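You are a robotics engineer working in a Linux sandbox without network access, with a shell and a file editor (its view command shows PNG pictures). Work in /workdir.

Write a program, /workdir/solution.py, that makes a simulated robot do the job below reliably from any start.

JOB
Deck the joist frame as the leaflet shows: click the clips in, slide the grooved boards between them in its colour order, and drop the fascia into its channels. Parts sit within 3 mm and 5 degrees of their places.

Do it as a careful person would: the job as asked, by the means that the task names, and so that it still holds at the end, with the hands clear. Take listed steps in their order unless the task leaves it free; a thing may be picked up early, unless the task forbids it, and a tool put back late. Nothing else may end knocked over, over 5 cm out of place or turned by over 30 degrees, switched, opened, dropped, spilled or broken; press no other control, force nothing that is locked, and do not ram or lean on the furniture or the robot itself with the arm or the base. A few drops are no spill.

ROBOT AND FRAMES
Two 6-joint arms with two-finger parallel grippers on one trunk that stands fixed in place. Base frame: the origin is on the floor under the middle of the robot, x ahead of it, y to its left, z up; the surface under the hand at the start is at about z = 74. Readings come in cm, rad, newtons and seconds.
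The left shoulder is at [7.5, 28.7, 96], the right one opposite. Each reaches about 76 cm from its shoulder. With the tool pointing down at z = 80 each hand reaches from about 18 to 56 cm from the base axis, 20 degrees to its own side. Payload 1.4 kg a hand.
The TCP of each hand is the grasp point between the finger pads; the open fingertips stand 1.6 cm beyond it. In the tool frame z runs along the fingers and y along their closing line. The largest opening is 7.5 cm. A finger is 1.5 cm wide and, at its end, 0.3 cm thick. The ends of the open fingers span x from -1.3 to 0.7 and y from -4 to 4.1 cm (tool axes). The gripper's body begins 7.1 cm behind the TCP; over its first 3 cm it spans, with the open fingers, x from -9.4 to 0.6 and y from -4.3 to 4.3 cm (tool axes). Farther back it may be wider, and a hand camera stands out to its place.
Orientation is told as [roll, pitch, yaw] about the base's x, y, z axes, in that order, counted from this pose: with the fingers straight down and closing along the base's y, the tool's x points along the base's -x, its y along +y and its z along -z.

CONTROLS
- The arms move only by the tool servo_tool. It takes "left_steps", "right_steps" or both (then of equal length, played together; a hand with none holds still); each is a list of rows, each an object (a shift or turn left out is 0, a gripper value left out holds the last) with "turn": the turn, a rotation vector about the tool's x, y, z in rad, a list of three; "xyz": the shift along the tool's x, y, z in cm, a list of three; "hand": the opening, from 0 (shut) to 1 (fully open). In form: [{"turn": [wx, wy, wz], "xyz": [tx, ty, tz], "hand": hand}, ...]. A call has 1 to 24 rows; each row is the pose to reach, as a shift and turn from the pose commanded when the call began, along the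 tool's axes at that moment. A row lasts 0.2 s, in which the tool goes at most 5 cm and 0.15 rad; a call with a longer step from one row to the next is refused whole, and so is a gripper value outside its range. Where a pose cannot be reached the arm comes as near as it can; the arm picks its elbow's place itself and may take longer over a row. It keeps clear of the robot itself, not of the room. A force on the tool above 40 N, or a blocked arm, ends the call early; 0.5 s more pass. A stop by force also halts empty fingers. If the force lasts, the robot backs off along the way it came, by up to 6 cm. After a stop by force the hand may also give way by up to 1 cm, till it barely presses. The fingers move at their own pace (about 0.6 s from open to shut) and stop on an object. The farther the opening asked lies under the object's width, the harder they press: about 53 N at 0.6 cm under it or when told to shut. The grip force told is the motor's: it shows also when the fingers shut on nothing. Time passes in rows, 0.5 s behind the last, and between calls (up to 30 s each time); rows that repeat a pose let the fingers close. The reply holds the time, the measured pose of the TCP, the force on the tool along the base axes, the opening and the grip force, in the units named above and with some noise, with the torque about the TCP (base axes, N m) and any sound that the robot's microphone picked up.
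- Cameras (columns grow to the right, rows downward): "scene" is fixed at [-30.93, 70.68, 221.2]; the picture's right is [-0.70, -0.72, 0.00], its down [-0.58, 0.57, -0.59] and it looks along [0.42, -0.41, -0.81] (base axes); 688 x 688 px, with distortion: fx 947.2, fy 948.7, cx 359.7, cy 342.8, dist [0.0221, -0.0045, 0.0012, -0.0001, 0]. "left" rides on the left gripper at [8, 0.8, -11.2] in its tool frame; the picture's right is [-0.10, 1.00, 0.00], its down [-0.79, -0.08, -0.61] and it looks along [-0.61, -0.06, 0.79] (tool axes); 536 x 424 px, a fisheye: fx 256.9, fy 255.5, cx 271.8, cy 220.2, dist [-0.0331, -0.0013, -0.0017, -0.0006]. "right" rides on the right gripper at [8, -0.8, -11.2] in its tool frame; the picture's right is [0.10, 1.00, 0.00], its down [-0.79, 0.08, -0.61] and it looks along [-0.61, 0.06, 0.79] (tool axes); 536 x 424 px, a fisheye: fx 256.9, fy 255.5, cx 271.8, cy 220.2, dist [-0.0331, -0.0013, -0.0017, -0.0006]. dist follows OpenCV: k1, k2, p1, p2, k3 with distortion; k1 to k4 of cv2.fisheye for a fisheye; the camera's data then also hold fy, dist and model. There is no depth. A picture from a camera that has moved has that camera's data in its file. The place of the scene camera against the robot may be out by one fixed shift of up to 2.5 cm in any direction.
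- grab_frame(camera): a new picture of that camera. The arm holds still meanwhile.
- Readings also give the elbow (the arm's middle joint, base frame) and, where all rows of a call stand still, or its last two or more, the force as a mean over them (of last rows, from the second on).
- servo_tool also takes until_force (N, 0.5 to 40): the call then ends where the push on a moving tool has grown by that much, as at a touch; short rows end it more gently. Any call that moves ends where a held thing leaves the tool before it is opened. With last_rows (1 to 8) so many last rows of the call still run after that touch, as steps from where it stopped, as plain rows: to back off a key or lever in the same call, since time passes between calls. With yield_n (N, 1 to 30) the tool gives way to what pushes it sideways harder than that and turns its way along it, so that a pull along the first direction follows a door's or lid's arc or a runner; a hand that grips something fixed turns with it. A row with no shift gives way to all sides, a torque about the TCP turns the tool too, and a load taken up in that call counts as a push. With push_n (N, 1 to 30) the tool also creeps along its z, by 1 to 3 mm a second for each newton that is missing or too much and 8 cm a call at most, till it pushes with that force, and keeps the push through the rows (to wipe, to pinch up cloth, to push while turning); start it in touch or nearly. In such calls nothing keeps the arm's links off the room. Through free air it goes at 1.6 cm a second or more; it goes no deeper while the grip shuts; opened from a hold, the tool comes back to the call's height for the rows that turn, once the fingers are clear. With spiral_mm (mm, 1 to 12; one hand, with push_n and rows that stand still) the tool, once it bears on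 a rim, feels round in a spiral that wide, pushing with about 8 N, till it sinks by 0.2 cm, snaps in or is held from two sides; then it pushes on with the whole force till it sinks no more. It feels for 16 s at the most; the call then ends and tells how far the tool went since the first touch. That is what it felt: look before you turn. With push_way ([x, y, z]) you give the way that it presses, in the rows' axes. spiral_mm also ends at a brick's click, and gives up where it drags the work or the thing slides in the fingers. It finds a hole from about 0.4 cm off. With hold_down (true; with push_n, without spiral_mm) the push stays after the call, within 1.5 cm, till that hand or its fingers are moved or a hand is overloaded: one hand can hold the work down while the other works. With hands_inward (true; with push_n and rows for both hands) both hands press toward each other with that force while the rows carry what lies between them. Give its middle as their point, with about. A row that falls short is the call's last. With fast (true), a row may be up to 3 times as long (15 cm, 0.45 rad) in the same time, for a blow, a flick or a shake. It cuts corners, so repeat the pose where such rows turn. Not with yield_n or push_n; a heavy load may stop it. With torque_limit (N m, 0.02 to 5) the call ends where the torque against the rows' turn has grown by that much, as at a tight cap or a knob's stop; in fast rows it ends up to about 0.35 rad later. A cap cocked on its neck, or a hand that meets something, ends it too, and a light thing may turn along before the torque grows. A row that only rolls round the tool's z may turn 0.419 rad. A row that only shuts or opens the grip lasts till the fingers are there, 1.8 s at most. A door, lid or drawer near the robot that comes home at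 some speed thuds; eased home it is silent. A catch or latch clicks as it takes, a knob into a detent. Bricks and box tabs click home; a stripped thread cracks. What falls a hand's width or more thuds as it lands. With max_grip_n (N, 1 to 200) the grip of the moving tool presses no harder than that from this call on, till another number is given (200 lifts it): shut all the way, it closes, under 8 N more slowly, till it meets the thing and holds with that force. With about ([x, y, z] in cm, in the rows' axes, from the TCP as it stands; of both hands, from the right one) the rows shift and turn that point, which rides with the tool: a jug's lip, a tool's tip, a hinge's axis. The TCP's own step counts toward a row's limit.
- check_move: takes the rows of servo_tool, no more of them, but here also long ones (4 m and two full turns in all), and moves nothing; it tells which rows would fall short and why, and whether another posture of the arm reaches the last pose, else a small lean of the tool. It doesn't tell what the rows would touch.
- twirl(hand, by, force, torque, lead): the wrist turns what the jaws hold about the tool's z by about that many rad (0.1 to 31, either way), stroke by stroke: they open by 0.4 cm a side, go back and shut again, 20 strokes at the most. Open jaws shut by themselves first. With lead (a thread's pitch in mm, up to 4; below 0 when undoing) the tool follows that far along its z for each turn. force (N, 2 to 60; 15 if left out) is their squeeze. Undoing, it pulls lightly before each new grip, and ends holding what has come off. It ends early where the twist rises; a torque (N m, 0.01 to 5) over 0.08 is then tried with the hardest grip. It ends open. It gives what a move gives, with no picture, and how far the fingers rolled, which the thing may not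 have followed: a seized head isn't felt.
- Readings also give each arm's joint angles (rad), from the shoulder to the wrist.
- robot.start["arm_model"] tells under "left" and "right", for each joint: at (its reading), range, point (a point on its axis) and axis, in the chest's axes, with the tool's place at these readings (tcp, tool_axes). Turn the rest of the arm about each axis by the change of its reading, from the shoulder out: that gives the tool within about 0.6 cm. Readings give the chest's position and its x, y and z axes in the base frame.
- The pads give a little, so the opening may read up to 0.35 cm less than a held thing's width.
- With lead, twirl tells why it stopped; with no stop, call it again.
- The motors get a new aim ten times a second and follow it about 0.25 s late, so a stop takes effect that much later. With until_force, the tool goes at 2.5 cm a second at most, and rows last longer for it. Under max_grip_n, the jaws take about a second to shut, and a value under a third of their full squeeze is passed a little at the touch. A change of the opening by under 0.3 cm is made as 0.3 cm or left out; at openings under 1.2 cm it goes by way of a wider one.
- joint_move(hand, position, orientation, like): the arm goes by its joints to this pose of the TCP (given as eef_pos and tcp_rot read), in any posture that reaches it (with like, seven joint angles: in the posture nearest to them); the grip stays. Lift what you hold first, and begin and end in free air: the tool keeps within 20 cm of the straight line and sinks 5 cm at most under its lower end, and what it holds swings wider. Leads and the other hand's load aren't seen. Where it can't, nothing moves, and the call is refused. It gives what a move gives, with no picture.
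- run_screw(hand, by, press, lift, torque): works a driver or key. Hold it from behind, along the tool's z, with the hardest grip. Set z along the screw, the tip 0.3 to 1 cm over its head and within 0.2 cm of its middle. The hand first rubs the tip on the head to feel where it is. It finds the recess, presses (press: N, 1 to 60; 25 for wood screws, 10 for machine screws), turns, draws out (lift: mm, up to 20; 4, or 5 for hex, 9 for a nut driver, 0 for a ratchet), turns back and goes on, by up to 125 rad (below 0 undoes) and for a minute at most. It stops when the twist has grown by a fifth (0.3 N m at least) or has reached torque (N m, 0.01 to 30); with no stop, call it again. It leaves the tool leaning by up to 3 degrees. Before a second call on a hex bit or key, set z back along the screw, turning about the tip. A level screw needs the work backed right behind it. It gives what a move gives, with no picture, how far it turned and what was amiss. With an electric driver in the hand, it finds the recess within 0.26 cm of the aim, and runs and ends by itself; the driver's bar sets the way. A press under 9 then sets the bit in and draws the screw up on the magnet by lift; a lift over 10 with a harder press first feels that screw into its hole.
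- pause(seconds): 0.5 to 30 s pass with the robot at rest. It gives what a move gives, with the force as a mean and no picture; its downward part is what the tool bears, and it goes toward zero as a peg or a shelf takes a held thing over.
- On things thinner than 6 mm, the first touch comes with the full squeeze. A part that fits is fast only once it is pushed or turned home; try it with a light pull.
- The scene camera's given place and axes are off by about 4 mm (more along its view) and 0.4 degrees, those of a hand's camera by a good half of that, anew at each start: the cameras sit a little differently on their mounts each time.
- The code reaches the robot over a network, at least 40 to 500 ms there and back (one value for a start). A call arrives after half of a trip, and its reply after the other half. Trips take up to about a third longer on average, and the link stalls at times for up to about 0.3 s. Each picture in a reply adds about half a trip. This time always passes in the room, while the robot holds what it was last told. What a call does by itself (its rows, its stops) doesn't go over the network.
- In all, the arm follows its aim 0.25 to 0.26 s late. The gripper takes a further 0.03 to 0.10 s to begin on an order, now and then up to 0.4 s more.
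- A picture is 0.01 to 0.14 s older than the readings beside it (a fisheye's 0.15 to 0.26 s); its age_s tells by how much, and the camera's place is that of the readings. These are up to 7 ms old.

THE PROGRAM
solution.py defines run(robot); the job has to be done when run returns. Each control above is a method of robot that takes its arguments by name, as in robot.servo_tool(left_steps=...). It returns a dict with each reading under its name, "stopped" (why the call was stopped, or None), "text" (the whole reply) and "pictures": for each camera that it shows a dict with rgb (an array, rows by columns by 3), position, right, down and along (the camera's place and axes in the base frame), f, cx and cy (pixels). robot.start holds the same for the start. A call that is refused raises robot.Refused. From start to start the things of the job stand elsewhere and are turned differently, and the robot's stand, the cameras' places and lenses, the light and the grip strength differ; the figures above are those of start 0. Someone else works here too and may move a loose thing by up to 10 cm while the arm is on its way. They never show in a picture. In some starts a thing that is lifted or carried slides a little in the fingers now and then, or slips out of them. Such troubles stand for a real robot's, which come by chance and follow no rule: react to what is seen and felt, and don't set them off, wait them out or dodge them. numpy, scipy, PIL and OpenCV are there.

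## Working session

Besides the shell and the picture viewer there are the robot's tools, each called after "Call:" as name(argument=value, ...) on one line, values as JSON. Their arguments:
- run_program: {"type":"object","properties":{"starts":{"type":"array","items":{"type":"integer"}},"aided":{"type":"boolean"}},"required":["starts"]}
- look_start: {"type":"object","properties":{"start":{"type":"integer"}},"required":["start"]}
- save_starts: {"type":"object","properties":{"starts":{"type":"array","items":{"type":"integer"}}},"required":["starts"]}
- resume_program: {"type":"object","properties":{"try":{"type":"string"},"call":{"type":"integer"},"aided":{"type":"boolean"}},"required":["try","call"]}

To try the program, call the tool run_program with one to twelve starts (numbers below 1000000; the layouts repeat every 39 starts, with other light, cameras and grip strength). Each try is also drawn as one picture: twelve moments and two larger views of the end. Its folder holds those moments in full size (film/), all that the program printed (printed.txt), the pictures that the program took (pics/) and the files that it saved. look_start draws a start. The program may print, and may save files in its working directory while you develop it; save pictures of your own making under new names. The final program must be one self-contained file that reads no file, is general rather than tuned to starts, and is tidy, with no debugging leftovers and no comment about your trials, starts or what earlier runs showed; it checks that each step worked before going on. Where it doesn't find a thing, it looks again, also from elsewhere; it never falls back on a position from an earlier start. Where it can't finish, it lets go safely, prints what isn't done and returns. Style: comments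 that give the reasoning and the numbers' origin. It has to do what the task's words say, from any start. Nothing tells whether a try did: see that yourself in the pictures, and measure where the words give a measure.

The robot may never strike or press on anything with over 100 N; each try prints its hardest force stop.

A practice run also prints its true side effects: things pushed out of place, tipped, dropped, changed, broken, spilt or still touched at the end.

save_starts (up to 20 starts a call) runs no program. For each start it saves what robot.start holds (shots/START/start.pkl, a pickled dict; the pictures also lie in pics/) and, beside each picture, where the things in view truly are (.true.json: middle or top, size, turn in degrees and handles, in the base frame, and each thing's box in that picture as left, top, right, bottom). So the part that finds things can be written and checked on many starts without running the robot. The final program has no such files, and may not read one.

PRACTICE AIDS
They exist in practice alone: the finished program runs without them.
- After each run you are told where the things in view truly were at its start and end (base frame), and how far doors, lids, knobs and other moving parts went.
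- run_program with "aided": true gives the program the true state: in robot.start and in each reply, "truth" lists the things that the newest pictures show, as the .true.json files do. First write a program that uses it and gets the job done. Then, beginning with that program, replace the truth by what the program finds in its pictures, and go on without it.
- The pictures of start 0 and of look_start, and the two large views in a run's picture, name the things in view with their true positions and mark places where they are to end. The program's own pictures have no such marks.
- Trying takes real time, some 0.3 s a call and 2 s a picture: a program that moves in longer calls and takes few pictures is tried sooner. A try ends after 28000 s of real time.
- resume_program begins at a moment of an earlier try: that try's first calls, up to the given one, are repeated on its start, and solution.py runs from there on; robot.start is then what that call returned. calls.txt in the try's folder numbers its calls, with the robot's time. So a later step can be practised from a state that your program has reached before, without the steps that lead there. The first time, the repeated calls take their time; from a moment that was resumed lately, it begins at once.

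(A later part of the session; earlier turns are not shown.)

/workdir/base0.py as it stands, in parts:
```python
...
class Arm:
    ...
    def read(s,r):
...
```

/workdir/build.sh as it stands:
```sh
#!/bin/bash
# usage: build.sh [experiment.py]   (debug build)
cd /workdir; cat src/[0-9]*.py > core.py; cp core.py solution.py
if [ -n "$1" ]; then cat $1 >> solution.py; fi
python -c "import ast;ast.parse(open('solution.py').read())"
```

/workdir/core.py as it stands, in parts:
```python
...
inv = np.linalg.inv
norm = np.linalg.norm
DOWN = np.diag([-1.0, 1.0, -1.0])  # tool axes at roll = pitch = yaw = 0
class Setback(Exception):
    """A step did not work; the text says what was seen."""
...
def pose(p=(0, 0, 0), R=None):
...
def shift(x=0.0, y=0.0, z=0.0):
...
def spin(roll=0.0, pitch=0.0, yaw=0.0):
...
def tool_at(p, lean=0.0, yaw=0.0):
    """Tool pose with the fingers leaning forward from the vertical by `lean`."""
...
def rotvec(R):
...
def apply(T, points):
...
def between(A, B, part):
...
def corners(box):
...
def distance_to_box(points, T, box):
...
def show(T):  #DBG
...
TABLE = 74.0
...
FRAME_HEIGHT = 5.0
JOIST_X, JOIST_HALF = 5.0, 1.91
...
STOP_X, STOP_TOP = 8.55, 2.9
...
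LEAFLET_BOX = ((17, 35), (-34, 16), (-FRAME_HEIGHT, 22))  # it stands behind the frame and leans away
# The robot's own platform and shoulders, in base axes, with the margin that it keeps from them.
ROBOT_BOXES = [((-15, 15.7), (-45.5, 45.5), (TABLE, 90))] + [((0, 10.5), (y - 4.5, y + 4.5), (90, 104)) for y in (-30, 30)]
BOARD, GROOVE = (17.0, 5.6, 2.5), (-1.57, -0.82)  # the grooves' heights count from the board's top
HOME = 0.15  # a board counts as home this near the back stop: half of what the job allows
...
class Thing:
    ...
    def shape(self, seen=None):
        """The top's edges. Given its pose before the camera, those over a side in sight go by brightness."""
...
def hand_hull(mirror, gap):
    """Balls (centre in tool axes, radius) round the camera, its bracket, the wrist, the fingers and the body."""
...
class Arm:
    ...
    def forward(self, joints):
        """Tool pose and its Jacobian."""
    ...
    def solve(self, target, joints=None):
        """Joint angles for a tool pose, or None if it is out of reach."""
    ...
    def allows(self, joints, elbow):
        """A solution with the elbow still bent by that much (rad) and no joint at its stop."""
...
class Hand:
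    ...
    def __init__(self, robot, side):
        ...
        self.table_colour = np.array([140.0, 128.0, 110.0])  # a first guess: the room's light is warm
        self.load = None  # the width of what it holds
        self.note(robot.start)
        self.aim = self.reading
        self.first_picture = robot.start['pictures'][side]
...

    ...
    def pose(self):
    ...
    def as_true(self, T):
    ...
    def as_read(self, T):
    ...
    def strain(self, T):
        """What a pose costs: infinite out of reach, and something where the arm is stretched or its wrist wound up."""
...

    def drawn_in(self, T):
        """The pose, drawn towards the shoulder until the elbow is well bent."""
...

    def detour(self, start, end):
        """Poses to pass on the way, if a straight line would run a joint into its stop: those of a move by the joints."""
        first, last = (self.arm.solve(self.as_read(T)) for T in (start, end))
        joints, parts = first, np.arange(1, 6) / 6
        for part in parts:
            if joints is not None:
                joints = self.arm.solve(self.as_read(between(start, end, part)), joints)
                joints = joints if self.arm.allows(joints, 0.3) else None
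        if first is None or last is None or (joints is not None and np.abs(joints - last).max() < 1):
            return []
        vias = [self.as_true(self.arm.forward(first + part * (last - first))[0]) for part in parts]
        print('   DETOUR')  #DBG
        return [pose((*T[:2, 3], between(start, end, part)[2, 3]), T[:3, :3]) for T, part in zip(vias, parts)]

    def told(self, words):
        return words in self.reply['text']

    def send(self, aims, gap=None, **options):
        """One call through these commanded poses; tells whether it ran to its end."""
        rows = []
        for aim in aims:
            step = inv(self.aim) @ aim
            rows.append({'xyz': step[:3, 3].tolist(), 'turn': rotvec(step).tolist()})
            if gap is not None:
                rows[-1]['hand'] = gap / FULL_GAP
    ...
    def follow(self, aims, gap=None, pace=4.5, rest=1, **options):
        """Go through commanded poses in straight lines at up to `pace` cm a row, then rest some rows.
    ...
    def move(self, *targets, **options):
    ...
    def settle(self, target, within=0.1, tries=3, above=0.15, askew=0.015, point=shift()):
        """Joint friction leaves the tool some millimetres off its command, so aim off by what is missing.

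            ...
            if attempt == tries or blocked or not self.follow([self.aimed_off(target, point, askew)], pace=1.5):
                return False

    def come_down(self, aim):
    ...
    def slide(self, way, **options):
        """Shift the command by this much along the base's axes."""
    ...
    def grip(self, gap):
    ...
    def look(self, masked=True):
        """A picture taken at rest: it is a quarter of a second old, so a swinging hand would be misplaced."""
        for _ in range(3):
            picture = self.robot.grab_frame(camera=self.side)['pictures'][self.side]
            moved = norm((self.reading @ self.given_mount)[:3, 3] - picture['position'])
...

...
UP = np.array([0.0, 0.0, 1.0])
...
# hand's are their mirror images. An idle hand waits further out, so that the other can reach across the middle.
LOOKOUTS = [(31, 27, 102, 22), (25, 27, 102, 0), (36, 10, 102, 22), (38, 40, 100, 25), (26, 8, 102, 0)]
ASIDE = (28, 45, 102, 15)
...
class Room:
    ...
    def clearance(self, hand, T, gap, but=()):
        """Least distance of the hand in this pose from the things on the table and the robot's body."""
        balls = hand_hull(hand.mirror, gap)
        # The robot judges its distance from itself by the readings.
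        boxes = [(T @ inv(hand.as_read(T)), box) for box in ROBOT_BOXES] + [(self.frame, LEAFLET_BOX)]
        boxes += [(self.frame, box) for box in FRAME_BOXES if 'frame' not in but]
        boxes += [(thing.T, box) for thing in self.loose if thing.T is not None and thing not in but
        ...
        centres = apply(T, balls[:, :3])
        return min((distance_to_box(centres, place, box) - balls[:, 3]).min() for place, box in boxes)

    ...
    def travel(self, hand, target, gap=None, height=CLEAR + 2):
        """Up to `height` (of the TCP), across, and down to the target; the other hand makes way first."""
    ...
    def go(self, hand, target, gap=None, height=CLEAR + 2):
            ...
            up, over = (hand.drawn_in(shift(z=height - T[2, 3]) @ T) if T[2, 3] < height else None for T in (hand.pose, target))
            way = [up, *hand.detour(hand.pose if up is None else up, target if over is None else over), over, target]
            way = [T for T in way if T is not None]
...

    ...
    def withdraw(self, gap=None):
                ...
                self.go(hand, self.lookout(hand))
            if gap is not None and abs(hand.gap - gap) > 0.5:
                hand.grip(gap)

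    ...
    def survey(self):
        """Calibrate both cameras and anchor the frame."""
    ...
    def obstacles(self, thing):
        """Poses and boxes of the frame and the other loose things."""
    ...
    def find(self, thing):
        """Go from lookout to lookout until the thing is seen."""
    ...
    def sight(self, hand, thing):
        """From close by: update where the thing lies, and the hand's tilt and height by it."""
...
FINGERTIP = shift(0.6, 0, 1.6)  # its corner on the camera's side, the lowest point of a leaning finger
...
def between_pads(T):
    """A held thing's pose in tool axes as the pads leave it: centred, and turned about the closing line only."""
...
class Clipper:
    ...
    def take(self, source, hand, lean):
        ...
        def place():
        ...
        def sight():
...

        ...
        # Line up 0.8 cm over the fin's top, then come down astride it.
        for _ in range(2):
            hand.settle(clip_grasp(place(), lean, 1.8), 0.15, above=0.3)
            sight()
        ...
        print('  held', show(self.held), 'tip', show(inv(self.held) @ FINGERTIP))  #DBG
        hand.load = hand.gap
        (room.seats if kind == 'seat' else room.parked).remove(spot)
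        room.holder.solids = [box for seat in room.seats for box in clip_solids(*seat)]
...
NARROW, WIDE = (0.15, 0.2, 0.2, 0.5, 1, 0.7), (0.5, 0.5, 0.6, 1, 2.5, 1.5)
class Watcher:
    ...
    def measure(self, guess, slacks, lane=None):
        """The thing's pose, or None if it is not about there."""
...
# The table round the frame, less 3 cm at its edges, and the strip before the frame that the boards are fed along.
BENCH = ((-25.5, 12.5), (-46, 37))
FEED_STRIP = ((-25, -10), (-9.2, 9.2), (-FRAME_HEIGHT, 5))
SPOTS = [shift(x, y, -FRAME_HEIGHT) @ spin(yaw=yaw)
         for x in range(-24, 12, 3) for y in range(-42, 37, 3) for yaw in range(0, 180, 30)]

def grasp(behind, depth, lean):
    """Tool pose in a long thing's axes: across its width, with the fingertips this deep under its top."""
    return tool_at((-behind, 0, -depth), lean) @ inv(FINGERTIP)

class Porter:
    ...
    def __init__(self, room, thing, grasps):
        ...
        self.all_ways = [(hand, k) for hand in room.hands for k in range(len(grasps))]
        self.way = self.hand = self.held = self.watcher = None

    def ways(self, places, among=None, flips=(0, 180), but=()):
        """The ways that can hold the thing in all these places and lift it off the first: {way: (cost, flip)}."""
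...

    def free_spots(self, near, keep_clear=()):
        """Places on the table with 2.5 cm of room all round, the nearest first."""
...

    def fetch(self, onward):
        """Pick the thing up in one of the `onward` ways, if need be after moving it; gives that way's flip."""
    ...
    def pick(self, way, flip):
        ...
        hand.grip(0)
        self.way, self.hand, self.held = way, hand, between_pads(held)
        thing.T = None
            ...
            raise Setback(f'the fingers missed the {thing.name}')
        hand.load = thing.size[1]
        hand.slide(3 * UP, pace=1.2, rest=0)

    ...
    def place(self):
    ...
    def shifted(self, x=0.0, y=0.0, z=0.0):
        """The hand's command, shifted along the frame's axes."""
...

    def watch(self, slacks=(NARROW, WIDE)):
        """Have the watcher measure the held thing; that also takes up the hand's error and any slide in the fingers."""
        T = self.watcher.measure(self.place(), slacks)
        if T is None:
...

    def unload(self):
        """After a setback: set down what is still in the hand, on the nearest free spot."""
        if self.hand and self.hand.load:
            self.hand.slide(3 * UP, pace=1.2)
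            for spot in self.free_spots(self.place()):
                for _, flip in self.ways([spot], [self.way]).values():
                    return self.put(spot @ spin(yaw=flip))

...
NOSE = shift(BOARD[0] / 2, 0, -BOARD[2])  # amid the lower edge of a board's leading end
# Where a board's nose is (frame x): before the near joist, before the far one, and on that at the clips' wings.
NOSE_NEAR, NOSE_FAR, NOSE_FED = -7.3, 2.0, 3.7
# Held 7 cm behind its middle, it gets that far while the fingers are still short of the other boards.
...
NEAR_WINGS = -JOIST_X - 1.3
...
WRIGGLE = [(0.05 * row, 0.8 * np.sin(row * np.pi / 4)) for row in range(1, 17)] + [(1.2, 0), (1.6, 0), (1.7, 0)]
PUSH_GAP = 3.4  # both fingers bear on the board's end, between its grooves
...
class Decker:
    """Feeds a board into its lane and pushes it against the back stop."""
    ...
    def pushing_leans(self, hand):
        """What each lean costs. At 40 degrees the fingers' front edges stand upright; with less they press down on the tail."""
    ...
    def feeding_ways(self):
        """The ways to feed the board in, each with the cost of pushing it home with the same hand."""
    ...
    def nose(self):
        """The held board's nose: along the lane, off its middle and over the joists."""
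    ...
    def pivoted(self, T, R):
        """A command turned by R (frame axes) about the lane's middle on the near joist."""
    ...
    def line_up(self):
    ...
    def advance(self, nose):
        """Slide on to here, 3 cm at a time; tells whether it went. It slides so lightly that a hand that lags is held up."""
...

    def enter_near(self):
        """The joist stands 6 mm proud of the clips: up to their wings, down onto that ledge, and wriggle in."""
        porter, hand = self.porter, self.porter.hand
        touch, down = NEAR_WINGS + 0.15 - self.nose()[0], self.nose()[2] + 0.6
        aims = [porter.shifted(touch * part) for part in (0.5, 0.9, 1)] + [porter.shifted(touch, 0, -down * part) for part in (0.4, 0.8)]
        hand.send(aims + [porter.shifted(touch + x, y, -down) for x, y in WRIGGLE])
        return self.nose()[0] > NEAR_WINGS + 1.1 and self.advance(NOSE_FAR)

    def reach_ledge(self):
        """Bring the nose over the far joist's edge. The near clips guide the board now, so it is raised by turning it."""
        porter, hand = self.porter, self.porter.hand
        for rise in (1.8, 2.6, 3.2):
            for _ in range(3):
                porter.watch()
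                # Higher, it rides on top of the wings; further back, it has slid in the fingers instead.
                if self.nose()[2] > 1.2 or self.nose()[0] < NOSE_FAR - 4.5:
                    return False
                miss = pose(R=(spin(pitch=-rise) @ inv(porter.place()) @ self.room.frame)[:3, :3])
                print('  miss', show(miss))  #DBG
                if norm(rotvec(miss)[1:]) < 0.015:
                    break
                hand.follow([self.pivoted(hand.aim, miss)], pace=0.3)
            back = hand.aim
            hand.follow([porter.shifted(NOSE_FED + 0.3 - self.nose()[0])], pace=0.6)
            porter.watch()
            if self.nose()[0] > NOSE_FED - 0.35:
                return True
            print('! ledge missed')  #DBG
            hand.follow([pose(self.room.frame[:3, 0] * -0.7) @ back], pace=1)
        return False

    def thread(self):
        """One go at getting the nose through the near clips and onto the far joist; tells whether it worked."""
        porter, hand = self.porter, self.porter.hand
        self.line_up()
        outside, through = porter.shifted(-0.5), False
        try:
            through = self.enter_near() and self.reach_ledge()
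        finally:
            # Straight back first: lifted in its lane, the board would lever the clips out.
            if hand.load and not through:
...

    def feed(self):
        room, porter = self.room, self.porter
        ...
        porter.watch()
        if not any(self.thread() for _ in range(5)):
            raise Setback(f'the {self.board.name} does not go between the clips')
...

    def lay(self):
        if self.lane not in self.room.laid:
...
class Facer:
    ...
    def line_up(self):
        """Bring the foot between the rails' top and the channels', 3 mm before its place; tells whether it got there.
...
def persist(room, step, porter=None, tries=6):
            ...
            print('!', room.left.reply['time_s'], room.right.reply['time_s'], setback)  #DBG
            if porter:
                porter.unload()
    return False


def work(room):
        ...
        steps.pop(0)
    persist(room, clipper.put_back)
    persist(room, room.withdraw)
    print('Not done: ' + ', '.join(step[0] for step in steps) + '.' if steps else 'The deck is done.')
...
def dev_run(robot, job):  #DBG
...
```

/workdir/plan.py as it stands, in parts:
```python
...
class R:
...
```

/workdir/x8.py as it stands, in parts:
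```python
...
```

```bash
cd /workdir && cp -r src src_031 && cat ed.py && cat > e1.py <<'E'
from ed import *
sub('30_parts','''ROBOT_BOXES = [((-15, 15.7), (-45.5, 45.5), (TABLE, 90))] + [((0, 10.5), (y - 4.5, y + 4.5), (90, 104)) for y in (-30, 30)]''',
'''ROBOT_BOXES = [((-15, 16.2), (-45.5, 45.5), (TABLE, 90))] + [((0, 13), (y - 6, y + 6), (90, 104)) for y in (-30, 30)]''')
sub('40_hand','''        self.load = None  # the width of what it holds
''','''        self.load = None  # the width of what it holds
        self.cargo = np.zeros((0, 3))  # points on that, if it is long (tool axes)
''')
sub('40_hand','''    def drawn_in(self, T):''','''    def off_body(self, T, gap):
        """Least distance of the hand and its load from the robot's body, which the robot judges by the readings."""
        balls = hand_hull(self.mirror, gap)
        if self.load:
            balls = np.vstack([balls, np.pad(self.cargo, ((0, 0), (0, 1)))])
        return min((distance_to_box(apply(self.as_read(T), balls[:, :3]), np.eye(4), box) - balls[:, 3]).min() for box in ROBOT_BOXES)

    def drawn_in(self, T):''')
cut('40_hand','    def detour(self, start, end):','    def told(self','''    def detour(self, start, end):
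        """Poses to pass on the way, if a straight line would run a joint into its stop: those of a move by the joints."""
        first, last = (self.arm.solve(self.as_read(T)) for T in (start, end))
        joints, parts = first, np.arange(1, 6) / 6
        for part in parts:
            if joints is not None:
                joints = self.arm.solve(self.as_read(between(start, end, part)), joints)
                joints = joints if self.arm.allows(joints, 0.3) else None
        if first is None or last is None or (joints is not None and np.abs(joints - last).max() < 1):
            return []
        vias = [self.as_true(self.arm.forward(first + part * (last - first))[0]) for part in parts]
        print('   DETOUR')  #DBG
        return [pose((*T[:2, 3], between(start, end, part)[2, 3]), T[:3, :3]) for T, part in zip(vias, parts)]

    def crossing(self, start, end):
        """Poses to pass between these two. A long load that turns close by would hit the robot, so it is taken further out."""
        for out in range(0, 16, 2):
            way = [shift(out) @ start, *self.detour(shift(out) @ start, shift(out) @ end), shift(out) @ end]
            if all(self.off_body(between(a, b, part), self.gap) > 0 for a, b in zip(way, way[1:]) for part in np.arange(1, 8) / 8):
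                if out: print('   OUT', out)  #DBG
                return way if out else way[1:-1]
        return self.detour(start, end)

''')
sub('50_room','''        # The robot judges its distance from itself by the readings.
        boxes = [(T @ inv(hand.as_read(T)), box) for box in ROBOT_BOXES] + [(self.frame, LEAFLET_BOX)]
''','''        boxes = [(self.frame, LEAFLET_BOX)]
''')
sub('50_room','''        return min((distance_to_box(centres, place, box) - balls[:, 3]).min() for place, box in boxes)''',
'''        return min(hand.off_body(T, gap), *((distance_to_box(centres, place, box) - balls[:, 3]).min() for place, box in boxes))''')
sub('50_room','*hand.detour(hand.pose if','*hand.crossing(hand.pose if')
sub('50_room','if gap is not None and abs(hand.gap - gap) > 0.5:','if gap is not None and abs(hand.gap - gap) > 0.5 and not hand.load:')
sub('60_clips','''        hand.load = hand.gap
''','''        hand.load, hand.cargo = hand.gap, np.zeros((0, 3))
''')
# porter
sub('70_porter','self.way = self.hand = self.held = self.watcher = None','self.hand = self.held = self.origin = self.watcher = None')
cut('70_porter','    def free_spots(','    def fetch(','''    def room_round(self, spot, keep_clear=()):
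        """How far the thing, lying there, is from all else; 0 if it is off the table."""
        room = self.room
        outline = apply(spot, self.thing.shape().points) * (1, 1, 0) + (0, 0, TABLE + 1)
        if distance_to_box(outline, room.frame, BENCH).max() > 0:
            return 0
        return min(distance_to_box(outline, T, box).min() for T, box in room.obstacles(self.thing) + [(room.frame, box) for box in keep_clear])

    def relocate(self, onward, keep_clear=()):
        """Move the thing to a spot nearby with 2.5 cm of room all round, from which one of the `onward` ways can take it with ease."""
        thing, options = self.thing, []
        here = self.ways([thing.T])
        spots = [self.room.frame @ shift(z=thing.size[2]) @ spot for spot in SPOTS] if here else []
        for extra, spot in sorted(((0.15 * norm((spot - thing.T)[:2, 3]), spot) for spot in spots), key=lambda pair: pair[0]):
            if len(options) > 400 or (options and extra > min(option[0] for option in options) - 1):
                break
            if self.room_round(spot, keep_clear) < 2.5:
                continue
            after = [cost + onward[way][0] - min(onward.values())[0] for way, (cost, _) in self.ways([spot], onward).items()]
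            for way, (cost, flip) in self.ways([spot], here).items() if after else ():
                turn = norm(rotvec(inv(thing.T) @ spot @ spin(yaw=flip - here[way][1])))
                options.append((extra + turn + min(after) + cost + here[way][0] - min(here.values())[0], way, spot @ spin(yaw=flip)))
        if not options:
            return self.drag()
        _, way, spot = min(options, key=lambda option: option[0])
        print('RELOCATE', self.thing.name, way[0].side, way[1], _, show(inv(self.room.frame) @ spot))  #DBG
        self.pick(way, here[way][1])
        self.put(spot)

    def drag(self):
        """Where the fingers cannot get astride a board, their tips draw it out by its top."""
        room, thing, options = self.room, self.thing, []
        tools = [(hand, tool_at(thing.T[:3, 3], lean, yaw) @ inv(FINGERTIP))
                 for hand in room.hands for lean in (30, 15, 0, -15, -25) for yaw in (-60, -30, 0, 30, 60)]

        def cost(hand, T):
            spare = room.clearance(hand, T, DRAG_GAP, [thing])
            return hand.strain(T) + max(0, 2 - spare) if spare > 0.3 else np.inf

        tools = [(cost(hand, T) + cost(hand, shift(z=3) @ T), hand, T) for hand, T in tools if thing.size == BOARD]
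        tools = [tool for tool in tools if tool[0] < np.inf]
        for length, angle in itertools.product((4, 6, 9) if tools else (), np.radians(range(0, 360, 30))):
            way = length * np.array([np.cos(angle), np.sin(angle), 0])
            rooms = [self.room_round(pose(part * way) @ thing.T) for part in (0, 0.25, 0.5, 0.75, 1)]
            if rooms[-1] > 1.5 and min(rooms) > min(rooms[0], 1) - 0.1:
                after = min(self.ways([pose(way) @ thing.T]).values(), default=(np.inf,))[0]
                options += [(after + 0.15 * length + first + cost(hand, pose(way) @ T), hand, T, way) for first, hand, T in tools]
        total, hand, tool, way = min(options, key=lambda option: option[0], default=(np.inf, None, None, None))
        if total == np.inf:
            raise Setback(f'no hand can move the {thing.name} to a better place')
        print('DRAG', hand.side, total, show(tool @ pose(R=DOWN)), way)  #DBG
        tool = inv(thing.T) @ tool
        room.travel(hand, shift(z=3) @ thing.T @ tool, DRAG_GAP)
        room.sight(hand, thing)
        hand.settle(shift(z=1) @ thing.T @ tool, 0.3, 2, 0.3)
        # A command 1.8 cm too deep presses with about 4 N, and the arm trails a centimetre behind its command.
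        hand.slide(((thing.T @ tool - hand.pose)[2, 3] - 1.8) * UP, pace=0.8)
        hand.slide(way * (1 + 1 / norm(way)), pace=0.8)
        hand.slide(6 * UP - way / norm(way), pace=1.5)
        thing.T = None

''')
sub('70_porter','''        for _ in range(2):
            self.room.find(self.thing)''','''        for _ in range(3):
            self.room.find(self.thing)''')
sub('70_porter','''        self.way, self.hand, self.held = way, hand, between_pads(held)''','''        self.hand, self.held, self.origin = hand, between_pads(held), thing.T''')
sub('70_porter','''        hand.load = thing.size[1]
''','''        hand.load, hand.cargo = thing.size[1], apply(self.held, corners(thing.box))
''')
sub('70_porter','''    def watch(self, slacks=(NARROW, WIDE)):''','''    def watch(self, slacks=(NARROW, WIDE), lane=None):''')
sub('70_porter','self.watcher.measure(self.place(), slacks)','self.watcher.measure(self.place(), slacks, lane)')
cut('70_porter','    def unload(self):',None,'''    def unload(self):
        """After a setback: put what is still in the hand back where it came from."""
        if self.hand and self.hand.load:
            self.put(self.origin)


''')
sub('70_porter','BENCH = ((-25.5, 12.5), (-46, 37))','BENCH = ((-25.5, 12.5), (-46, 37), (-FRAME_HEIGHT, 0))')
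sub('70_porter','''

def grasp(behind''','''DRAG_GAP = 2.0


def grasp(behind''')
sub('85_job','''        try:
            step()
''','''        try:
            if porter:
                porter.unload()
            step()
''')
sub('85_job','''  #DBG
            if porter:
                porter.unload()
    return False''','''  #DBG
    return False''')
sub('85_job','''    persist(room, clipper.put_back)
''','''    for put_back in [clipper.put_back, facer.porter.unload] + [decker.porter.unload for decker in deckers]:
        persist(room, put_back)
''')
# boards
cut('75_boards','    def enter_near(self):','    def feed(self):','''    def enter_near(self):
        """The joist stands 6 mm proud of the clips: up to their wings, down onto that ledge, and wriggle in."""
        porter, hand = self.porter, self.porter.hand
        touch, down = NEAR_WINGS + 0.15 - self.nose()[0], self.nose()[2] + 0.6
        hand.follow([porter.shifted(touch), porter.shifted(touch, 0, -down)], pace=0.6)
        porter.watch()
        if self.nose()[2] < -0.5:
            return False
        # The wings pass 2 mm over the grooves' lower lips, and the arm may have swallowed part of the way down.
        down = np.clip(2 * self.nose()[2], 0, 0.8)
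        hand.send([porter.shifted(0, 0, -down)] * 2 + [porter.shifted(x, y, -down) for x, y in WRIGGLE])
        if self.nose()[0] < NEAR_WINGS + 1.1: print('! caught', self.porter.watcher.measure(porter.place(), (NARROW, WIDE)) is not None)  #DBG
        return self.nose()[0] > NEAR_WINGS + 1.1 and self.advance(NOSE_FAR)

    def steer(self, rise):
        """Turn the board along its lane, rising by this angle; tells whether it is between the near clips at all."""
        porter, hand = self.porter, self.porter.hand
        for _ in range(3):
            porter.watch(lane=self.lane)
            # Higher, it rides on top of the wings; further back, it has slid in the fingers instead.
            if self.nose()[2] > 1.2 or self.nose()[0] < NOSE_FAR - 4.5:
                return False
            miss = pose(R=(spin(pitch=-rise) @ inv(porter.place()) @ self.room.frame)[:3, :3])
            print('  miss', show(miss))  #DBG
            if norm(rotvec(miss)[1:]) < 0.015:
                break
            hand.follow([self.pivoted(hand.aim, miss)], pace=0.3)
        return True

    def reach_ledge(self):
        """Bring the nose over the far joist's edge, raised by half of the angle at which the near clips would bind."""
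        if not self.steer(1.8):
            return False
        for _ in range(2):
            if self.nose()[0] < NOSE_LEDGE:
                self.porter.hand.follow([self.porter.shifted(NOSE_FED + 0.3 - self.nose()[0])], pace=0.6)
                self.porter.watch(lane=self.lane)
        if self.nose()[0] < NOSE_LEDGE: print('! ledge missed', self.nose())  #DBG
        return True

    def thread(self):
        """One go at getting the nose through the near clips and onto the far joist; tells whether it worked."""
        porter, hand = self.porter, self.porter.hand
        self.line_up()
        outside, through = porter.shifted(-0.5), False
        try:
            through = self.enter_near() and self.reach_ledge()
        finally:
            # Straight back first: lifted in its lane, the board would lever the clips out.
            # A pull bends the wrist and raises the nose until it binds, so that is turned down beforehand.
            if hand.load and not through:
                print('! back out', self.board.name, self.nose())  #DBG
                back = porter.shifted(self.room.frame[:3, 0] @ (outside - hand.aim)[:3, 3] - 0.5) @ inv(hand.aim)
                dipped = self.pivoted(hand.aim, spin(pitch=2 * (self.nose()[0] > -JOIST_X)))
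                hand.follow([dipped, back @ dipped, outside], pace=1)
        return through

    def release(self):
        """A hand that trails its command would jump on opening and swing the board, so the command first comes back to it."""
        porter, hand = self.porter, self.porter.hand
        self.room.laid[self.lane] = STOP_X - self.nose()[0]
        hand.slide((hand.reading - hand.aim)[:3, 3] * (0.5, 0.7, 0), pace=1, rest=0)
        hand.grip(BOARD[1] + 0.6)
        hand.follow([porter.shifted(-2, 0, 4)], gap=porter.gap, pace=1.5)

''')
sub('75_boards','NOSE_NEAR, NOSE_FAR, NOSE_FED = -7.3, 2.0, 3.7','NOSE_NEAR, NOSE_FAR, NOSE_LEDGE, NOSE_FED = -7.3, 2.0, 3.35, 3.7')
sub('75_boards',"before the far one, and on that at the clips' wings.","before the far one, safely on that, and at its clips' wings.")
cut('75_boards','''        if not any(self.thread() for _ in range(5)):''','    def lay(self):','''        if not any(self.thread() for _ in range(7)):
            raise Setback(f'the {self.board.name} does not go between the clips')
        room.loose.remove(self.board)
        self.release()

    def sight_laid(self):
        """Measure how far the board in the lane is from home; gives how far its nose is off the lane's middle."""
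        room = self.room
        slacks = [(0.4, 0.06, 0.06, 0.2, 0.2, 0.3), (2, 0.1, 0.1, 1, 1, 1.5)]
        T = self.porter.watcher.measure(self.place(STOP_X - room.laid[self.lane]), slacks, self.lane)
        if T is None:
            raise Setback(f'the {self.board.name} does not show in its lane')
        print('  laid', show(inv(room.frame @ shift(y=self.lane)) @ T @ NOSE))  #DBG
        along, across, _ = (inv(room.frame) @ T @ NOSE)[:3, 3]
        room.laid[self.lane] = STOP_X - along
        return abs(across - self.lane)

    def guide_in(self):
        """Take a caught board anew, by the very end of its tail, and wriggle its nose between the far clips."""
        porter, hand = self.porter, self.porter.hand
        lying = self.place(STOP_X - self.room.laid[self.lane])
        tool = porter.tool(lying @ shift(-0.6))
        hand.move(shift(z=3.5) @ tool, gap=porter.gap)
        hand.settle(tool, 0.15, 3, 0.25)
        hand.grip(0)
        porter.held = inv(hand.pose) @ lying
        try:
            if self.nose()[0] < NOSE_LEDGE:
                self.reach_ledge()
            self.steer(0)
            touch = NOSE_FED - self.nose()[0]
            hand.send([porter.shifted(touch + x, 0.7 * y) for x, y in WRIGGLE])
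        finally:
            self.release()

    def push_home(self):
        """Let go, the board lies flat and turns freely, so the far clips' tapered fins can centre its nose."""
        room, porter, hand = self.room, self.porter, self.porter.hand
        leans = self.pushing_leans(hand)
        tool = functools.partial(self.pusher, min(leans, key=leans.get, default=35))

        def short():
            return (inv(room.frame) @ (tool(0) - hand.pose))[0, 3]

        entered, pushes, caught = STOP_X - JOIST_X, 0, False  # how short of home it is once its nose is past the tapers
        for _ in range(8):
            room.go(hand, tool(room.laid[self.lane] + 2, 4), PUSH_GAP, height=0)
            astray = self.sight_laid()
            # Wood against wood, the watcher may be 4 mm out; a board that looks that near after two pushes is home as well.
            if pushes and room.laid[self.lane] < (HOME if pushes == 1 else 0.55):
                room.laid[self.lane] = 0
                return
            if pushes or caught: print('! push again', room.laid[self.lane])  #DBG
            # The fins' tips catch a nose that is 3 mm off the middle.
            if room.laid[self.lane] > entered + 0.7 and (caught or astray > 0.22):
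                print('! guide in', room.laid[self.lane], astray)  #DBG
                self.guide_in()
                caught = False
                continue
            hand.settle(tool(room.laid[self.lane] + 1.0), 0.3, 2, 0.3)
            if room.laid[self.lane] > entered:
                hand.follow([porter.shifted(short() - room.laid[self.lane] + 2.5, 0, 0.15)], pace=0.35)
            caught = short() > entered
            if not caught:
                # A command 1.5 cm beyond the stop presses with about 4 N; a second push is twice as hard.
                hand.slide((tool(-3 if pushes else -1.5) - hand.pose)[:3, 3], pace=0.8)
                pushes += 1
            room.laid[self.lane] = np.clip(short(), 0, room.laid[self.lane])
            hand.move(tool(room.laid[self.lane] + 1.0), pace=3, rest=0)
        raise Setback(f'the {self.board.name} stops short of the back stop')

''')
E
python e1.py && ./build.sh x8.py && cat plan.py
```

```text
def sub(f,a,b,n=1):
    s=open('src/'+f).read(); assert s.count(a)>=1,(f,a); assert n!=1 or s.count(a)==1,(f,a,s.count(a)); open('src/'+f,'w').write(s.replace(a,b))
def cut(f,a,z,b):
    """replace from start of a up to (not including) z"""
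    s=open('src/'+f).read(); assert s.count(a)==1,(f,a,s.count(a)); i=s.index(a); j=s.index(z,i+1) if z else len(s); open('src/'+f,'w').write(s[:i]+b+s[j:])Traceback (most recent call last):
  File "/workdir/e1.py", line 2, in <module>
    sub('30_parts','''ROBOT_BOXES = [((-15, 15.7), (-45.5, 45.5), (TABLE, 90))] + [((0, 10.5), (y - 4.5, y + 4.5), (90, 104)) for y in (-30, 30)]''',
    ~~~^^^^^^^^^^^^^^^^^^^^^^^^^^^^^^^^^^^^^^^^^^^^^^^^^^^^^^^^^^^^^^^^^^^^^^^^^^^^^^^^^^^^^^^^^^^^^^^^^^^^^^^^^^^^^^^^^^^^^^^^^^^^^^^^^^^^^^^^^^^^^^
    '''ROBOT_BOXES = [((-15, 16.2), (-45.5, 45.5), (TABLE, 90))] + [((0, 13), (y - 6, y + 6), (90, 104)) for y in (-30, 30)]''')
    ^^^^^^^^^^^^^^^^^^^^^^^^^^^^^^^^^^^^^^^^^^^^^^^^^^^^^^^^^^^^^^^^^^^^^^^^^^^^^^^^^^^^^^^^^^^^^^^^^^^^^^^^^^^^^^^^^^^^^^^^^^^^
  File "/workdir/ed.py", line 2, in sub
    s=open('src/'+f).read(); assert s.count(a)>=1,(f,a); assert n!=1 or s.count(a)==1,(f,a,s.count(a)); open('src/'+f,'w').write(s.replace(a,b))
      ~~~~^^^^^^^^^^
FileNotFoundError: [Errno 2] No such file or directory: 'src/30_parts'
```

```bash
cd /workdir && cat > ed.py <<'E'
def P(f): return 'src/'+(f if f.endswith('.py') else f+'.py')
def sub(f,a,b,n=1):
    s=open(P(f)).read(); assert s.count(a)>=1,(f,a); assert n!=1 or s.count(a)==1,(f,a,s.count(a)); open(P(f),'w').write(s.replace(a,b))
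def cut(f,a,z,b):
    """replace from start of a up to (not including) z"""
    s=open(P(f)).read(); assert s.count(a)==1,(f,a,s.count(a)); i=s.index(a); j=s.index(z,i+1) if z else len(s); open(P(f),'w').write(s[:i]+b+s[j:])
E
python e1.py && ./build.sh x8.py && cat plan.py; head -30 plan.out | cut -c1-220
```

```text
from lay import *
import core,time,sys
class R:
    def __init__(s,i): s.start=pickle.load(open(f'shots/{i}/start.pkl','rb'))
def mkroom(i):
    room=Room(R(i)); room.frame=frame_of(i)[0] if i!=38 else shift(53.3,0,79); D=things(i)
    for k,t in dict(grey=room.grey,beige=room.beige,red=room.red,white=room.fascia,clip=room.holder).items(): t.T=D.get(k)
    return room
def lean(T): return round(np.degrees(np.arccos(-T[2,2])))
def fake(p,out):
    def pick(way,flip): out.append(f'{way[0].side[0]}{lean(p.grasps[way[1]][1])}/{way[1]}')
    def put(spot): out.append(f'->{(inv(p.room.frame)@spot)[:2,3].round()}@{heading(spot):.0f}'); p.thing.T=spot
    p.pick,p.put=pick,put
if __name__=='__main__':
  import io,contextlib
  for i in range(39):
    room=mkroom(i); out=[]; t0=time.time()
    with contextlib.redirect_stdout(io.StringIO()):
      try:
        F=Porter(room,room.fascia,FASCIA_GRASPS); fake(F,out)
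        goal=F.ways([room.frame@shift(-9.4,0,2.5)@spin(yaw=90),room.frame@shift(-9.4,0,8)@spin(yaw=90)],but=['frame'])
        if distance_to_box(apply(room.fascia.T,room.fascia.shape().points),room.frame,FEED_STRIP).min()<2: out.append('F:'); F.relocate(goal,[FEED_STRIP])
        for b,l in zip((room.grey,room.beige,room.red),LANES):
            d=Decker(room,b,l); fake(d.porter,out); out.append('|'); d.porter.fetch(d.feeding_ways()); b.T=None
        out.append('| F'); F.fetch(goal)
      except Setback as e: out.append(str(e))
    print(i,room.frame[:2,3],' '.join(out),f'{time.time()-t0:.0f}s')
0 [53.3  5. ] F: r15/3 ->[-21. -27.]@90 | l25/5 ->[ 3. 21.]@0 l10/2 | l10/2 | l10/2 | F r20/4 6s
1 [53.3  5. ] F: r15/3 ->[-18. -24.]@120 | l10/2 | l25/5 ->[ 3. 30.]@0 l10/2 | l10/2 | F r20/4 8s
2 [48.3  0. ] F: r15/3 ->[-21. -27.]@90 | l0/0 | l0/0 | l5/1 | F r15/3 2s
3 [43.3  5. ] | l0/0 | l0/0 | l0/0 | F r15/3 1s
4 [53.3 10. ] F: r15/3 ->[-24. -27.]@90 | l10/2 | l15/3 | l10/2 | F l20/4 5s
5 [43.3 10. ] F: r15/3 ->[-18. -27.]@90 | l0/0 | l0/0 | l0/0 | F r15/3 2s
6 [43.3  0. ] | l0/0 | l0/0 | l0/0 | F r15/3 1s
7 [53.3 10. ] F: r15/3 ->[-18. -24.]@120 | l15/3 | l10/2 | l10/2 | F l20/4 4s
8 [53.3  5. ] F: r15/3 ->[-18. -27.]@90 | l10/2 | l10/2 | l10/2 | F r20/4 6s
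9 [48.3 15. ] F: r15/3 ->[-18. -27.]@90 | l0/0 | l0/0 | l0/0 | F l15/3 2s
10 [58.3  5. ] | l20/4 | l20/4 | l20/4 | F r35/7 2s
11 [58.3 -5. ] | l20/4 | l25/5 | l40/8 | F r15/3 2s
12 [53.3  5. ] | l25/5 ->[ 3. 21.]@0 l10/2 | l10/2 | l10/2 | F r20/4 2s
13 [48.3  5. ] | l0/0 | l5/1 | l0/0 | F r15/3 1s
14 [43.3  5. ] F: r20/4 ->[-18. -24.]@120 | l0/0 | l0/0 | l0/0 | F r15/3 4s
15 [43.3 -5. ] F: r15/3 ->[-21. -27.]@90 | l0/0 | l0/0 | r0/0 | F r15/3 3s
16 [53.3 -5. ] | l25/5 ->[ 3. 24.]@0 l10/2 | l15/3 | r10/2 | F r15/3 2s
17 [53.3  0. ] F: r15/3 ->[-24. -27.]@90 | l15/3 | l15/3 | l15/3 | F r15/3 2s
18 [53.3  0. ] | l10/2 | l15/3 | l15/3 | F r15/3 1s
19 [53.3  5. ] | l10/2 | l10/2 | l10/2 | F r20/4 2s
20 [43.3  5. ] F: r15/3 ->[-18. -27.]@90 | l0/0 | l0/0 | l0/0 | F r15/3 2s
21 [48.3 -5. ] F: r15/3 ->[-15. -24.]@-60 | l0/0 | l5/1 | l20/4 ->[-18.  18.]@-90 r0/0 | F r15/3 7s
22 [43.3  0. ] | l0/0 | l0/0 | r25/5 ->[-18.  24.]@90 l0/0 | F r15/3 7s
23 [43.3  5. ] | l0/0 | l0/0 | l0/0 | F r15/3 1s
24 [43.3  0. ] F: r15/3 ->[-18. -27.]@90 | l0/0 | l0/0 | l0/0 | F r15/3 2s
25 [53.3  0. ] F: r15/3 ->[-18. -24.]@-60 | l10/2 | l10/2 | l15/3 | F r15/3 3s
26 [48.3 15. ] F: l15/3 ->[-21. -27.]@-90 | l0/0 | l20/4 ->[ 3. 33.]@0 l0/0 | l0/0 | F l15/3 6s
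27 [53.3  5. ] F: r15/3 ->[-18. -24.]@120 | l10/2 | l10/2 | l10/2 | F r20/4 4s
28 [48.3 -5. ] | l0/0 | l0/0 | r5/1 | F r15/3 1s
29 [43.3 10. ] | l0/0 | l0/0 | l0/0 | F l15/3 1s
```

```bash
cd /workdir && cat > x12.py <<'E'
def job(room):
    room.survey(); thing=room.red; room.find(thing); hand=room.left
    way=np.array([19.2,19.5,76.5])-thing.T[:3,3]; way[2]=0
    tool=inv(thing.T)@tool_at(thing.T[:3,3],-25,0)@inv(FINGERTIP)
    room.travel(hand, shift(z=3) @ thing.T @ tool, DRAG_GAP)
    room.sight(hand, thing)
    hand.settle(shift(z=1) @ thing.T @ tool, 0.3, 2, 0.3)
    hand.slide(((thing.T @ tool - hand.pose)[2, 3] - 1.8) * UP, pace=0.8)
    hand.slide(way * (1 + 1 / norm(way)), pace=0.8)
    hand.slide(6 * UP - way / norm(way), pace=1.5)
    thing.T=None
    d=Decker(room,thing,-6.4)
    persist(room,lambda:d.porter.fetch(d.feeding_ways()),d.porter,2)
    d.porter.unload()
def run(robot): dev_run(robot,job)
E
./build.sh x12.py; (python plan.py > plan_b.out 2>&1 &)
```

```text
(no output)
```

Call:
run_program(starts=[22], aided=true)

```text
start 22: the program ran to its end; ended at 110 s after 60 calls; force stops 0; side effects: none; picture: runs/033_start22/film.png
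truly, at the start (base frame, cm): grey grooved board middle [44.4, 20.9, 75.2], turned -96.0 degrees; beige grooved board middle [43.7, 30.4, 75.2], turned -89.0 degrees; red grooved board middle [22.4, 25.3, 75.2], turned 7.0 degrees; white fascia board middle [26.7, -27.6, 77.7], turned -122.0 degrees; black deck clip middle [43.2, -26.1, 76.6], turned -86.0 degrees; black deck clip middle [43.4, -29.9, 76.6], turned -86.0 degrees; black deck clip middle [43.7, -33.7, 76.6], turned -86.0 degrees; black deck clip middle [44.0, -37.5, 76.6], turned -86.0 degrees; black deck clip middle [48.2, -25.8, 76.6], turned -86.0 degrees; black deck clip middle [48.4, -29.6, 76.6], turned -86.0 degrees; black deck clip middle [48.7, -33.4, 76.6], turned -86.0 degrees; black deck clip middle [49.0, -37.2, 76.6], turned -86.0 degrees; clip holder middle [46.1, -31.7, 75.0], turned -86.0 degrees
truly, at the end (base frame, cm): grey grooved board middle [44.4, 20.9, 75.2], turned -96.0 degrees; beige grooved board middle [43.7, 30.4, 75.2], turned -89.0 degrees; red grooved board middle [16.5, 19.8, 75.2], turned 7.0 degrees; white fascia board middle [26.7, -27.6, 77.7], turned -122.0 degrees; black deck clip middle [43.2, -26.1, 76.6], turned -86.0 degrees; black deck clip middle [43.4, -29.9, 76.6], turned -86.0 degrees; black deck clip middle [43.7, -33.7, 76.6], turned -86.0 degrees; black deck clip middle [44.0, -37.5, 76.6], turned -86.0 degrees; black deck clip middle [48.2, -25.8, 76.6], turned -86.0 degrees; black deck clip middle [48.4, -29.6, 76.6], turned -86.0 degrees; black deck clip middle [48.7, -33.4, 76.6], turned -86.0 degrees; black deck clip middle [49.0, -37.2, 76.6], turned -86.0 degrees; orange border piece middle [37.2, 48.9, 75.1], turned -1.0 degrees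; brown border piece middle [37.2, 55.5, 75.1], turned 1.0 degrees; brown border piece middle [37.2, 62.1, 75.1], turned 1.0 degrees; brown border piece middle [37.2, 68.7, 75.1], turned 1.0 degrees
! 50.5 67.0 the red board is nowhere to be seen
! 92.6 109.6 the red board is nowhere to be seen
 27 pics 82s
```

```bash
cd /workdir && sed -e 's/ \+/ /g' runs/033_start22/trace.txt | grep -v ' like \|^ pic\|frame ' | tail -n +14 | cut -c1-190 | head -70
```

```text
spotted red board [22.57 25.29 76.5 ] [ 0. 0. -82.39]
 l t=18.2 n=10 at [23.6 25.41 80.88] lag [-0.19 0.12 0.18] F [-1.4 -0.1 0.5] gap 2.03/0 
 red board 1.00/116 moved [-0.09 -0.11 0.13] [-0.56 0.68 -1.26]
 at [22.65 25.17 76.5 ] [ 0. 0. -83.65] twist [-2.44 -1.7 -1.96]
 l t=20.0 n=4 at [23.92 25.06 78.67] lag [-0.13 0.03 0.15] F [-0.8 0.4 0.5] gap 2.03/0 
 l t=22.1 n=7 at [23.67 25.05 78.23] lag [-0.38 0.02 2.49] F [ 3.2 0.5 14.9] gap 2.03/0 
 l t=26.1 n=17 at [17.93 19.62 78.28] lag [-2.25 1.24 2.54] F [3. 2.9 9.6] gap 2.0/0 
 l t=28.4 n=8 at [20.43 19.21 81.56] lag [-0.25 -0.03 -0.18] F [-0.4 0.3 -0.5] gap 2.03/0 
 l t=32.0 n=14 at [ 30.92 26.92 101.76] lag [-0.08 -0.08 -0.24] F [ 0. -0.8 -0.6] gap 7.49/0 
 l t=34.7 n=7 at [ 25.02 27.09 101.95] lag [ 0.02 0.09 -0.05] F [-0.6 0.1 -1.1] gap 7.49/0 
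 l t=38.0 n=10 at [ 35.86 10.03 102.05] lag [-0.14 0.03 0.05] F [-0.8 0.5 -1.4] gap 7.49/0 
 l t=42.0 n=13 at [37.81 39.95 99.93] lag [-0.19 -0.05 -0.07] F [-0.6 -0.5 -0.4] gap 7.49/0 
 l t=46.1 n=14 at [ 26.19 8.07 102.02] lag [0.19 0.07 0.02] F [-1. 1. -0.4] gap 7.49/0 
 l t=50.5 n=15 at [ 27.74 44.9 101.96] lag [-0.26 -0.1 -0.04] F [-0.7 -0.3 -0.1] gap 7.49/0 
 r t=52.9 n=9 at [ 30.83 -26.98 102.01] lag [-0.17 0.02 0.01] F [ 0.5 -1.2 -0.7] gap 7.49/0 
 r t=55.6 n=7 at [ 25.02 -27.08 101.99] lag [ 0.02 -0.08 -0.01] F [-0.4 -0.4 -0.5] gap 7.49/0 
 r t=59.0 n=10 at [ 35.89 -10.04 102.04] lag [-0.11 -0.04 0.04] F [-1.2 -1.8 -0.7] gap 7.49/0 
 r t=62.9 n=13 at [ 37.87 -39.94 99.95] lag [-0.13 0.06 -0.05] F [-1. 1.3 -0.8] gap 7.49/0 
 r t=67.0 n=14 at [ 26.08 -8.16 102.06] lag [ 0.08 -0.16 0.06] F [-1.2 -1.2 -1.5] gap 7.49/0 
Setback: the red board is nowhere to be seen.
! 50.5 67.0 the red board is nowhere to be seen
 r t=71.7 n=16 at [ 27.89 -44.78 102.01] lag [-0.11 0.22 0.01] F [-0.3 0.9 -0.9] gap 7.49/0 
 l t=74.1 n=9 at [ 30.85 26.95 101.98] lag [-0.15 -0.05 -0.02] F [-0.4 0. 0.1] gap 7.49/0 
 l t=76.9 n=7 at [ 25.04 27.05 101.98] lag [ 0.04 0.05 -0.02] F [-1.2 0.1 -1.3] gap 7.49/0 
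 l t=80.2 n=10 at [ 35.8 10.17 101.96] lag [-0.2 0.17 -0.04] F [-0.2 1.3 -0.9] gap 7.49/0 
 l t=84.1 n=13 at [37.74 39.9 99.9 ] lag [-0.26 -0.1 -0.1 ] F [ 0.3 -0.3 -0.7] gap 7.49/0 
 l t=88.3 n=14 at [ 26.13 8.11 102.01] lag [0.13 0.11 0.01] F [ 0.6 0.9 -1. ] gap 7.49/0 
 l t=92.6 n=15 at [ 27.84 44.81 101.96] lag [-0.16 -0.19 -0.04] F [-1.3 -0.9 -1.1] gap 7.49/0 
 r t=95.0 n=9 at [ 30.87 -26.94 102.01] lag [-0.13 0.06 0.01] F [ 0.1 -0.4 0.4] gap 7.49/0 
 r t=97.8 n=7 at [ 25.19 -27.12 101.96] lag [ 0.19 -0.12 -0.04] F [ 0.3 -0.3 -0.3] gap 7.49/0 
 r t=101.2 n=10 at [ 35.87 -10.15 102.04] lag [-0.13 -0.15 0.04] F [-0.7 -0.1 0.2] gap 7.49/0 
 r t=105.2 n=13 at [ 37.86 -39.92 99.99] lag [-0.14 0.08 -0.01] F [ 0. -0.1 -0.3] gap 7.49/0 
 r t=109.6 n=15 at [ 26.11 -8.07 101.94] lag [ 0.11 -0.07 -0.06] F [0.6 0.4 0.7] gap 7.49/0 
Setback: the red board is nowhere to be seen.
! 92.6 109.6 the red board is nowhere to be seen
```

```bash
cd /workdir && cat > e2.py <<'E'
from ed import *
sub('70_porter',"tool_at(thing.T[:3, 3], lean, yaw) @ inv(FINGERTIP))","tool_at(thing.T[:3, 3], lean, yaw) @ shift(-0.26, 0, -1.79))")
cut('70_porter',"        # A command 1.8 cm too deep presses","        thing.T = None\n\n    def fetch",'''        # A command 1.2 cm too deep presses with 3 to 7 N, several times the board's weight.
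        hand.slide(((thing.T @ tool - hand.pose)[2, 3] - 1.2) * UP, pace=0.8)
        hand.slide(way, pace=0.8)
        hand.slide(((pose(way) @ thing.T @ tool - hand.pose)[:3, 3]) * (1, 1, 0), pace=0.8)
        hand.slide(6 * UP, pace=1.5)
''')
sub('50_room',"(38, 40, 100, 25), (26, 8, 102, 0)]","(38, 40, 100, 25), (26, 8, 102, 0), (31, 24, 100, -20)]")
E
python e2.py; cat > x12.py <<'E'
def job(room):
    room.survey(); thing=room.red; room.find(thing); hand=room.left
    way=np.array([19.5,19.5,76.5])-thing.T[:3,3]; way[2]=0
    tool=inv(thing.T)@tool_at(thing.T[:3,3],-25,0)@shift(-0.26,0,-1.79)
    room.travel(hand, shift(z=3) @ thing.T @ tool, DRAG_GAP)
    room.sight(hand, thing)
    hand.settle(shift(z=1) @ thing.T @ tool, 0.3, 2, 0.3)
    hand.slide(((thing.T @ tool - hand.pose)[2, 3] - 1.2) * UP, pace=0.8)
    hand.slide(way, pace=0.8)
    hand.slide(6 * UP, pace=1.5)
    thing.T=None
    d=Decker(room,thing,-6.4)
    persist(room,lambda:d.porter.fetch(d.feeding_ways()),d.porter,2)
    d.porter.unload()
def run(robot): dev_run(robot,job)
E
./build.sh x12.py; cut -c1-150 plan_b.out
```

```text
(no output)
```

Call:
run_program(starts=[22], aided=true)

```text
start 22: the program ran to its end; ended at 69 s after 41 calls; force stops 0; side effects: none; picture: runs/034_start22/film.png
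truly, at the start (base frame, cm): grey grooved board middle [44.4, 20.9, 75.2], turned -96.0 degrees; beige grooved board middle [43.7, 30.4, 75.2], turned -89.0 degrees; red grooved board middle [22.4, 25.3, 75.2], turned 7.0 degrees; white fascia board middle [26.7, -27.6, 77.7], turned -122.0 degrees; black deck clip middle [43.2, -26.1, 76.6], turned -86.0 degrees; black deck clip middle [43.4, -29.9, 76.6], turned -86.0 degrees; black deck clip middle [43.7, -33.7, 76.6], turned -86.0 degrees; black deck clip middle [44.0, -37.5, 76.6], turned -86.0 degrees; black deck clip middle [48.2, -25.8, 76.6], turned -86.0 degrees; black deck clip middle [48.4, -29.6, 76.6], turned -86.0 degrees; black deck clip middle [48.7, -33.4, 76.6], turned -86.0 degrees; black deck clip middle [49.0, -37.2, 76.6], turned -86.0 degrees; clip holder middle [46.1, -31.7, 75.0], turned -86.0 degrees
truly, at the end (base frame, cm): grey grooved board middle [44.4, 20.9, 75.2], turned -96.0 degrees; beige grooved board middle [43.7, 30.4, 75.2], turned -89.0 degrees; red grooved board middle [17.4, 20.6, 75.2], turned 7.0 degrees; white fascia board middle [26.7, -27.6, 77.7], turned -122.0 degrees; black deck clip middle [43.2, -26.1, 76.6], turned -86.0 degrees; black deck clip middle [43.4, -29.9, 76.6], turned -86.0 degrees; black deck clip middle [43.7, -33.7, 76.6], turned -86.0 degrees; black deck clip middle [44.0, -37.5, 76.6], turned -86.0 degrees; black deck clip middle [48.2, -25.8, 76.6], turned -86.0 degrees; black deck clip middle [48.4, -29.6, 76.6], turned -86.0 degrees; black deck clip middle [48.7, -33.4, 76.6], turned -86.0 degrees; black deck clip middle [49.0, -37.2, 76.6], turned -86.0 degrees; folded blue t-shirt middle [34.7, -65.2, 77.1], turned -89.0 degrees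; folded blue t-shirt middle [35.0, -64.8, 75.0], turned -91.0 degrees; clip holder middle [46.1, -31.7, 75.0], turned -86.0 degrees
! 48.9 11.1 the left arm was stopped on its way
! 69.0 11.1 the left arm was stopped on its way
 17 pics 50s
```

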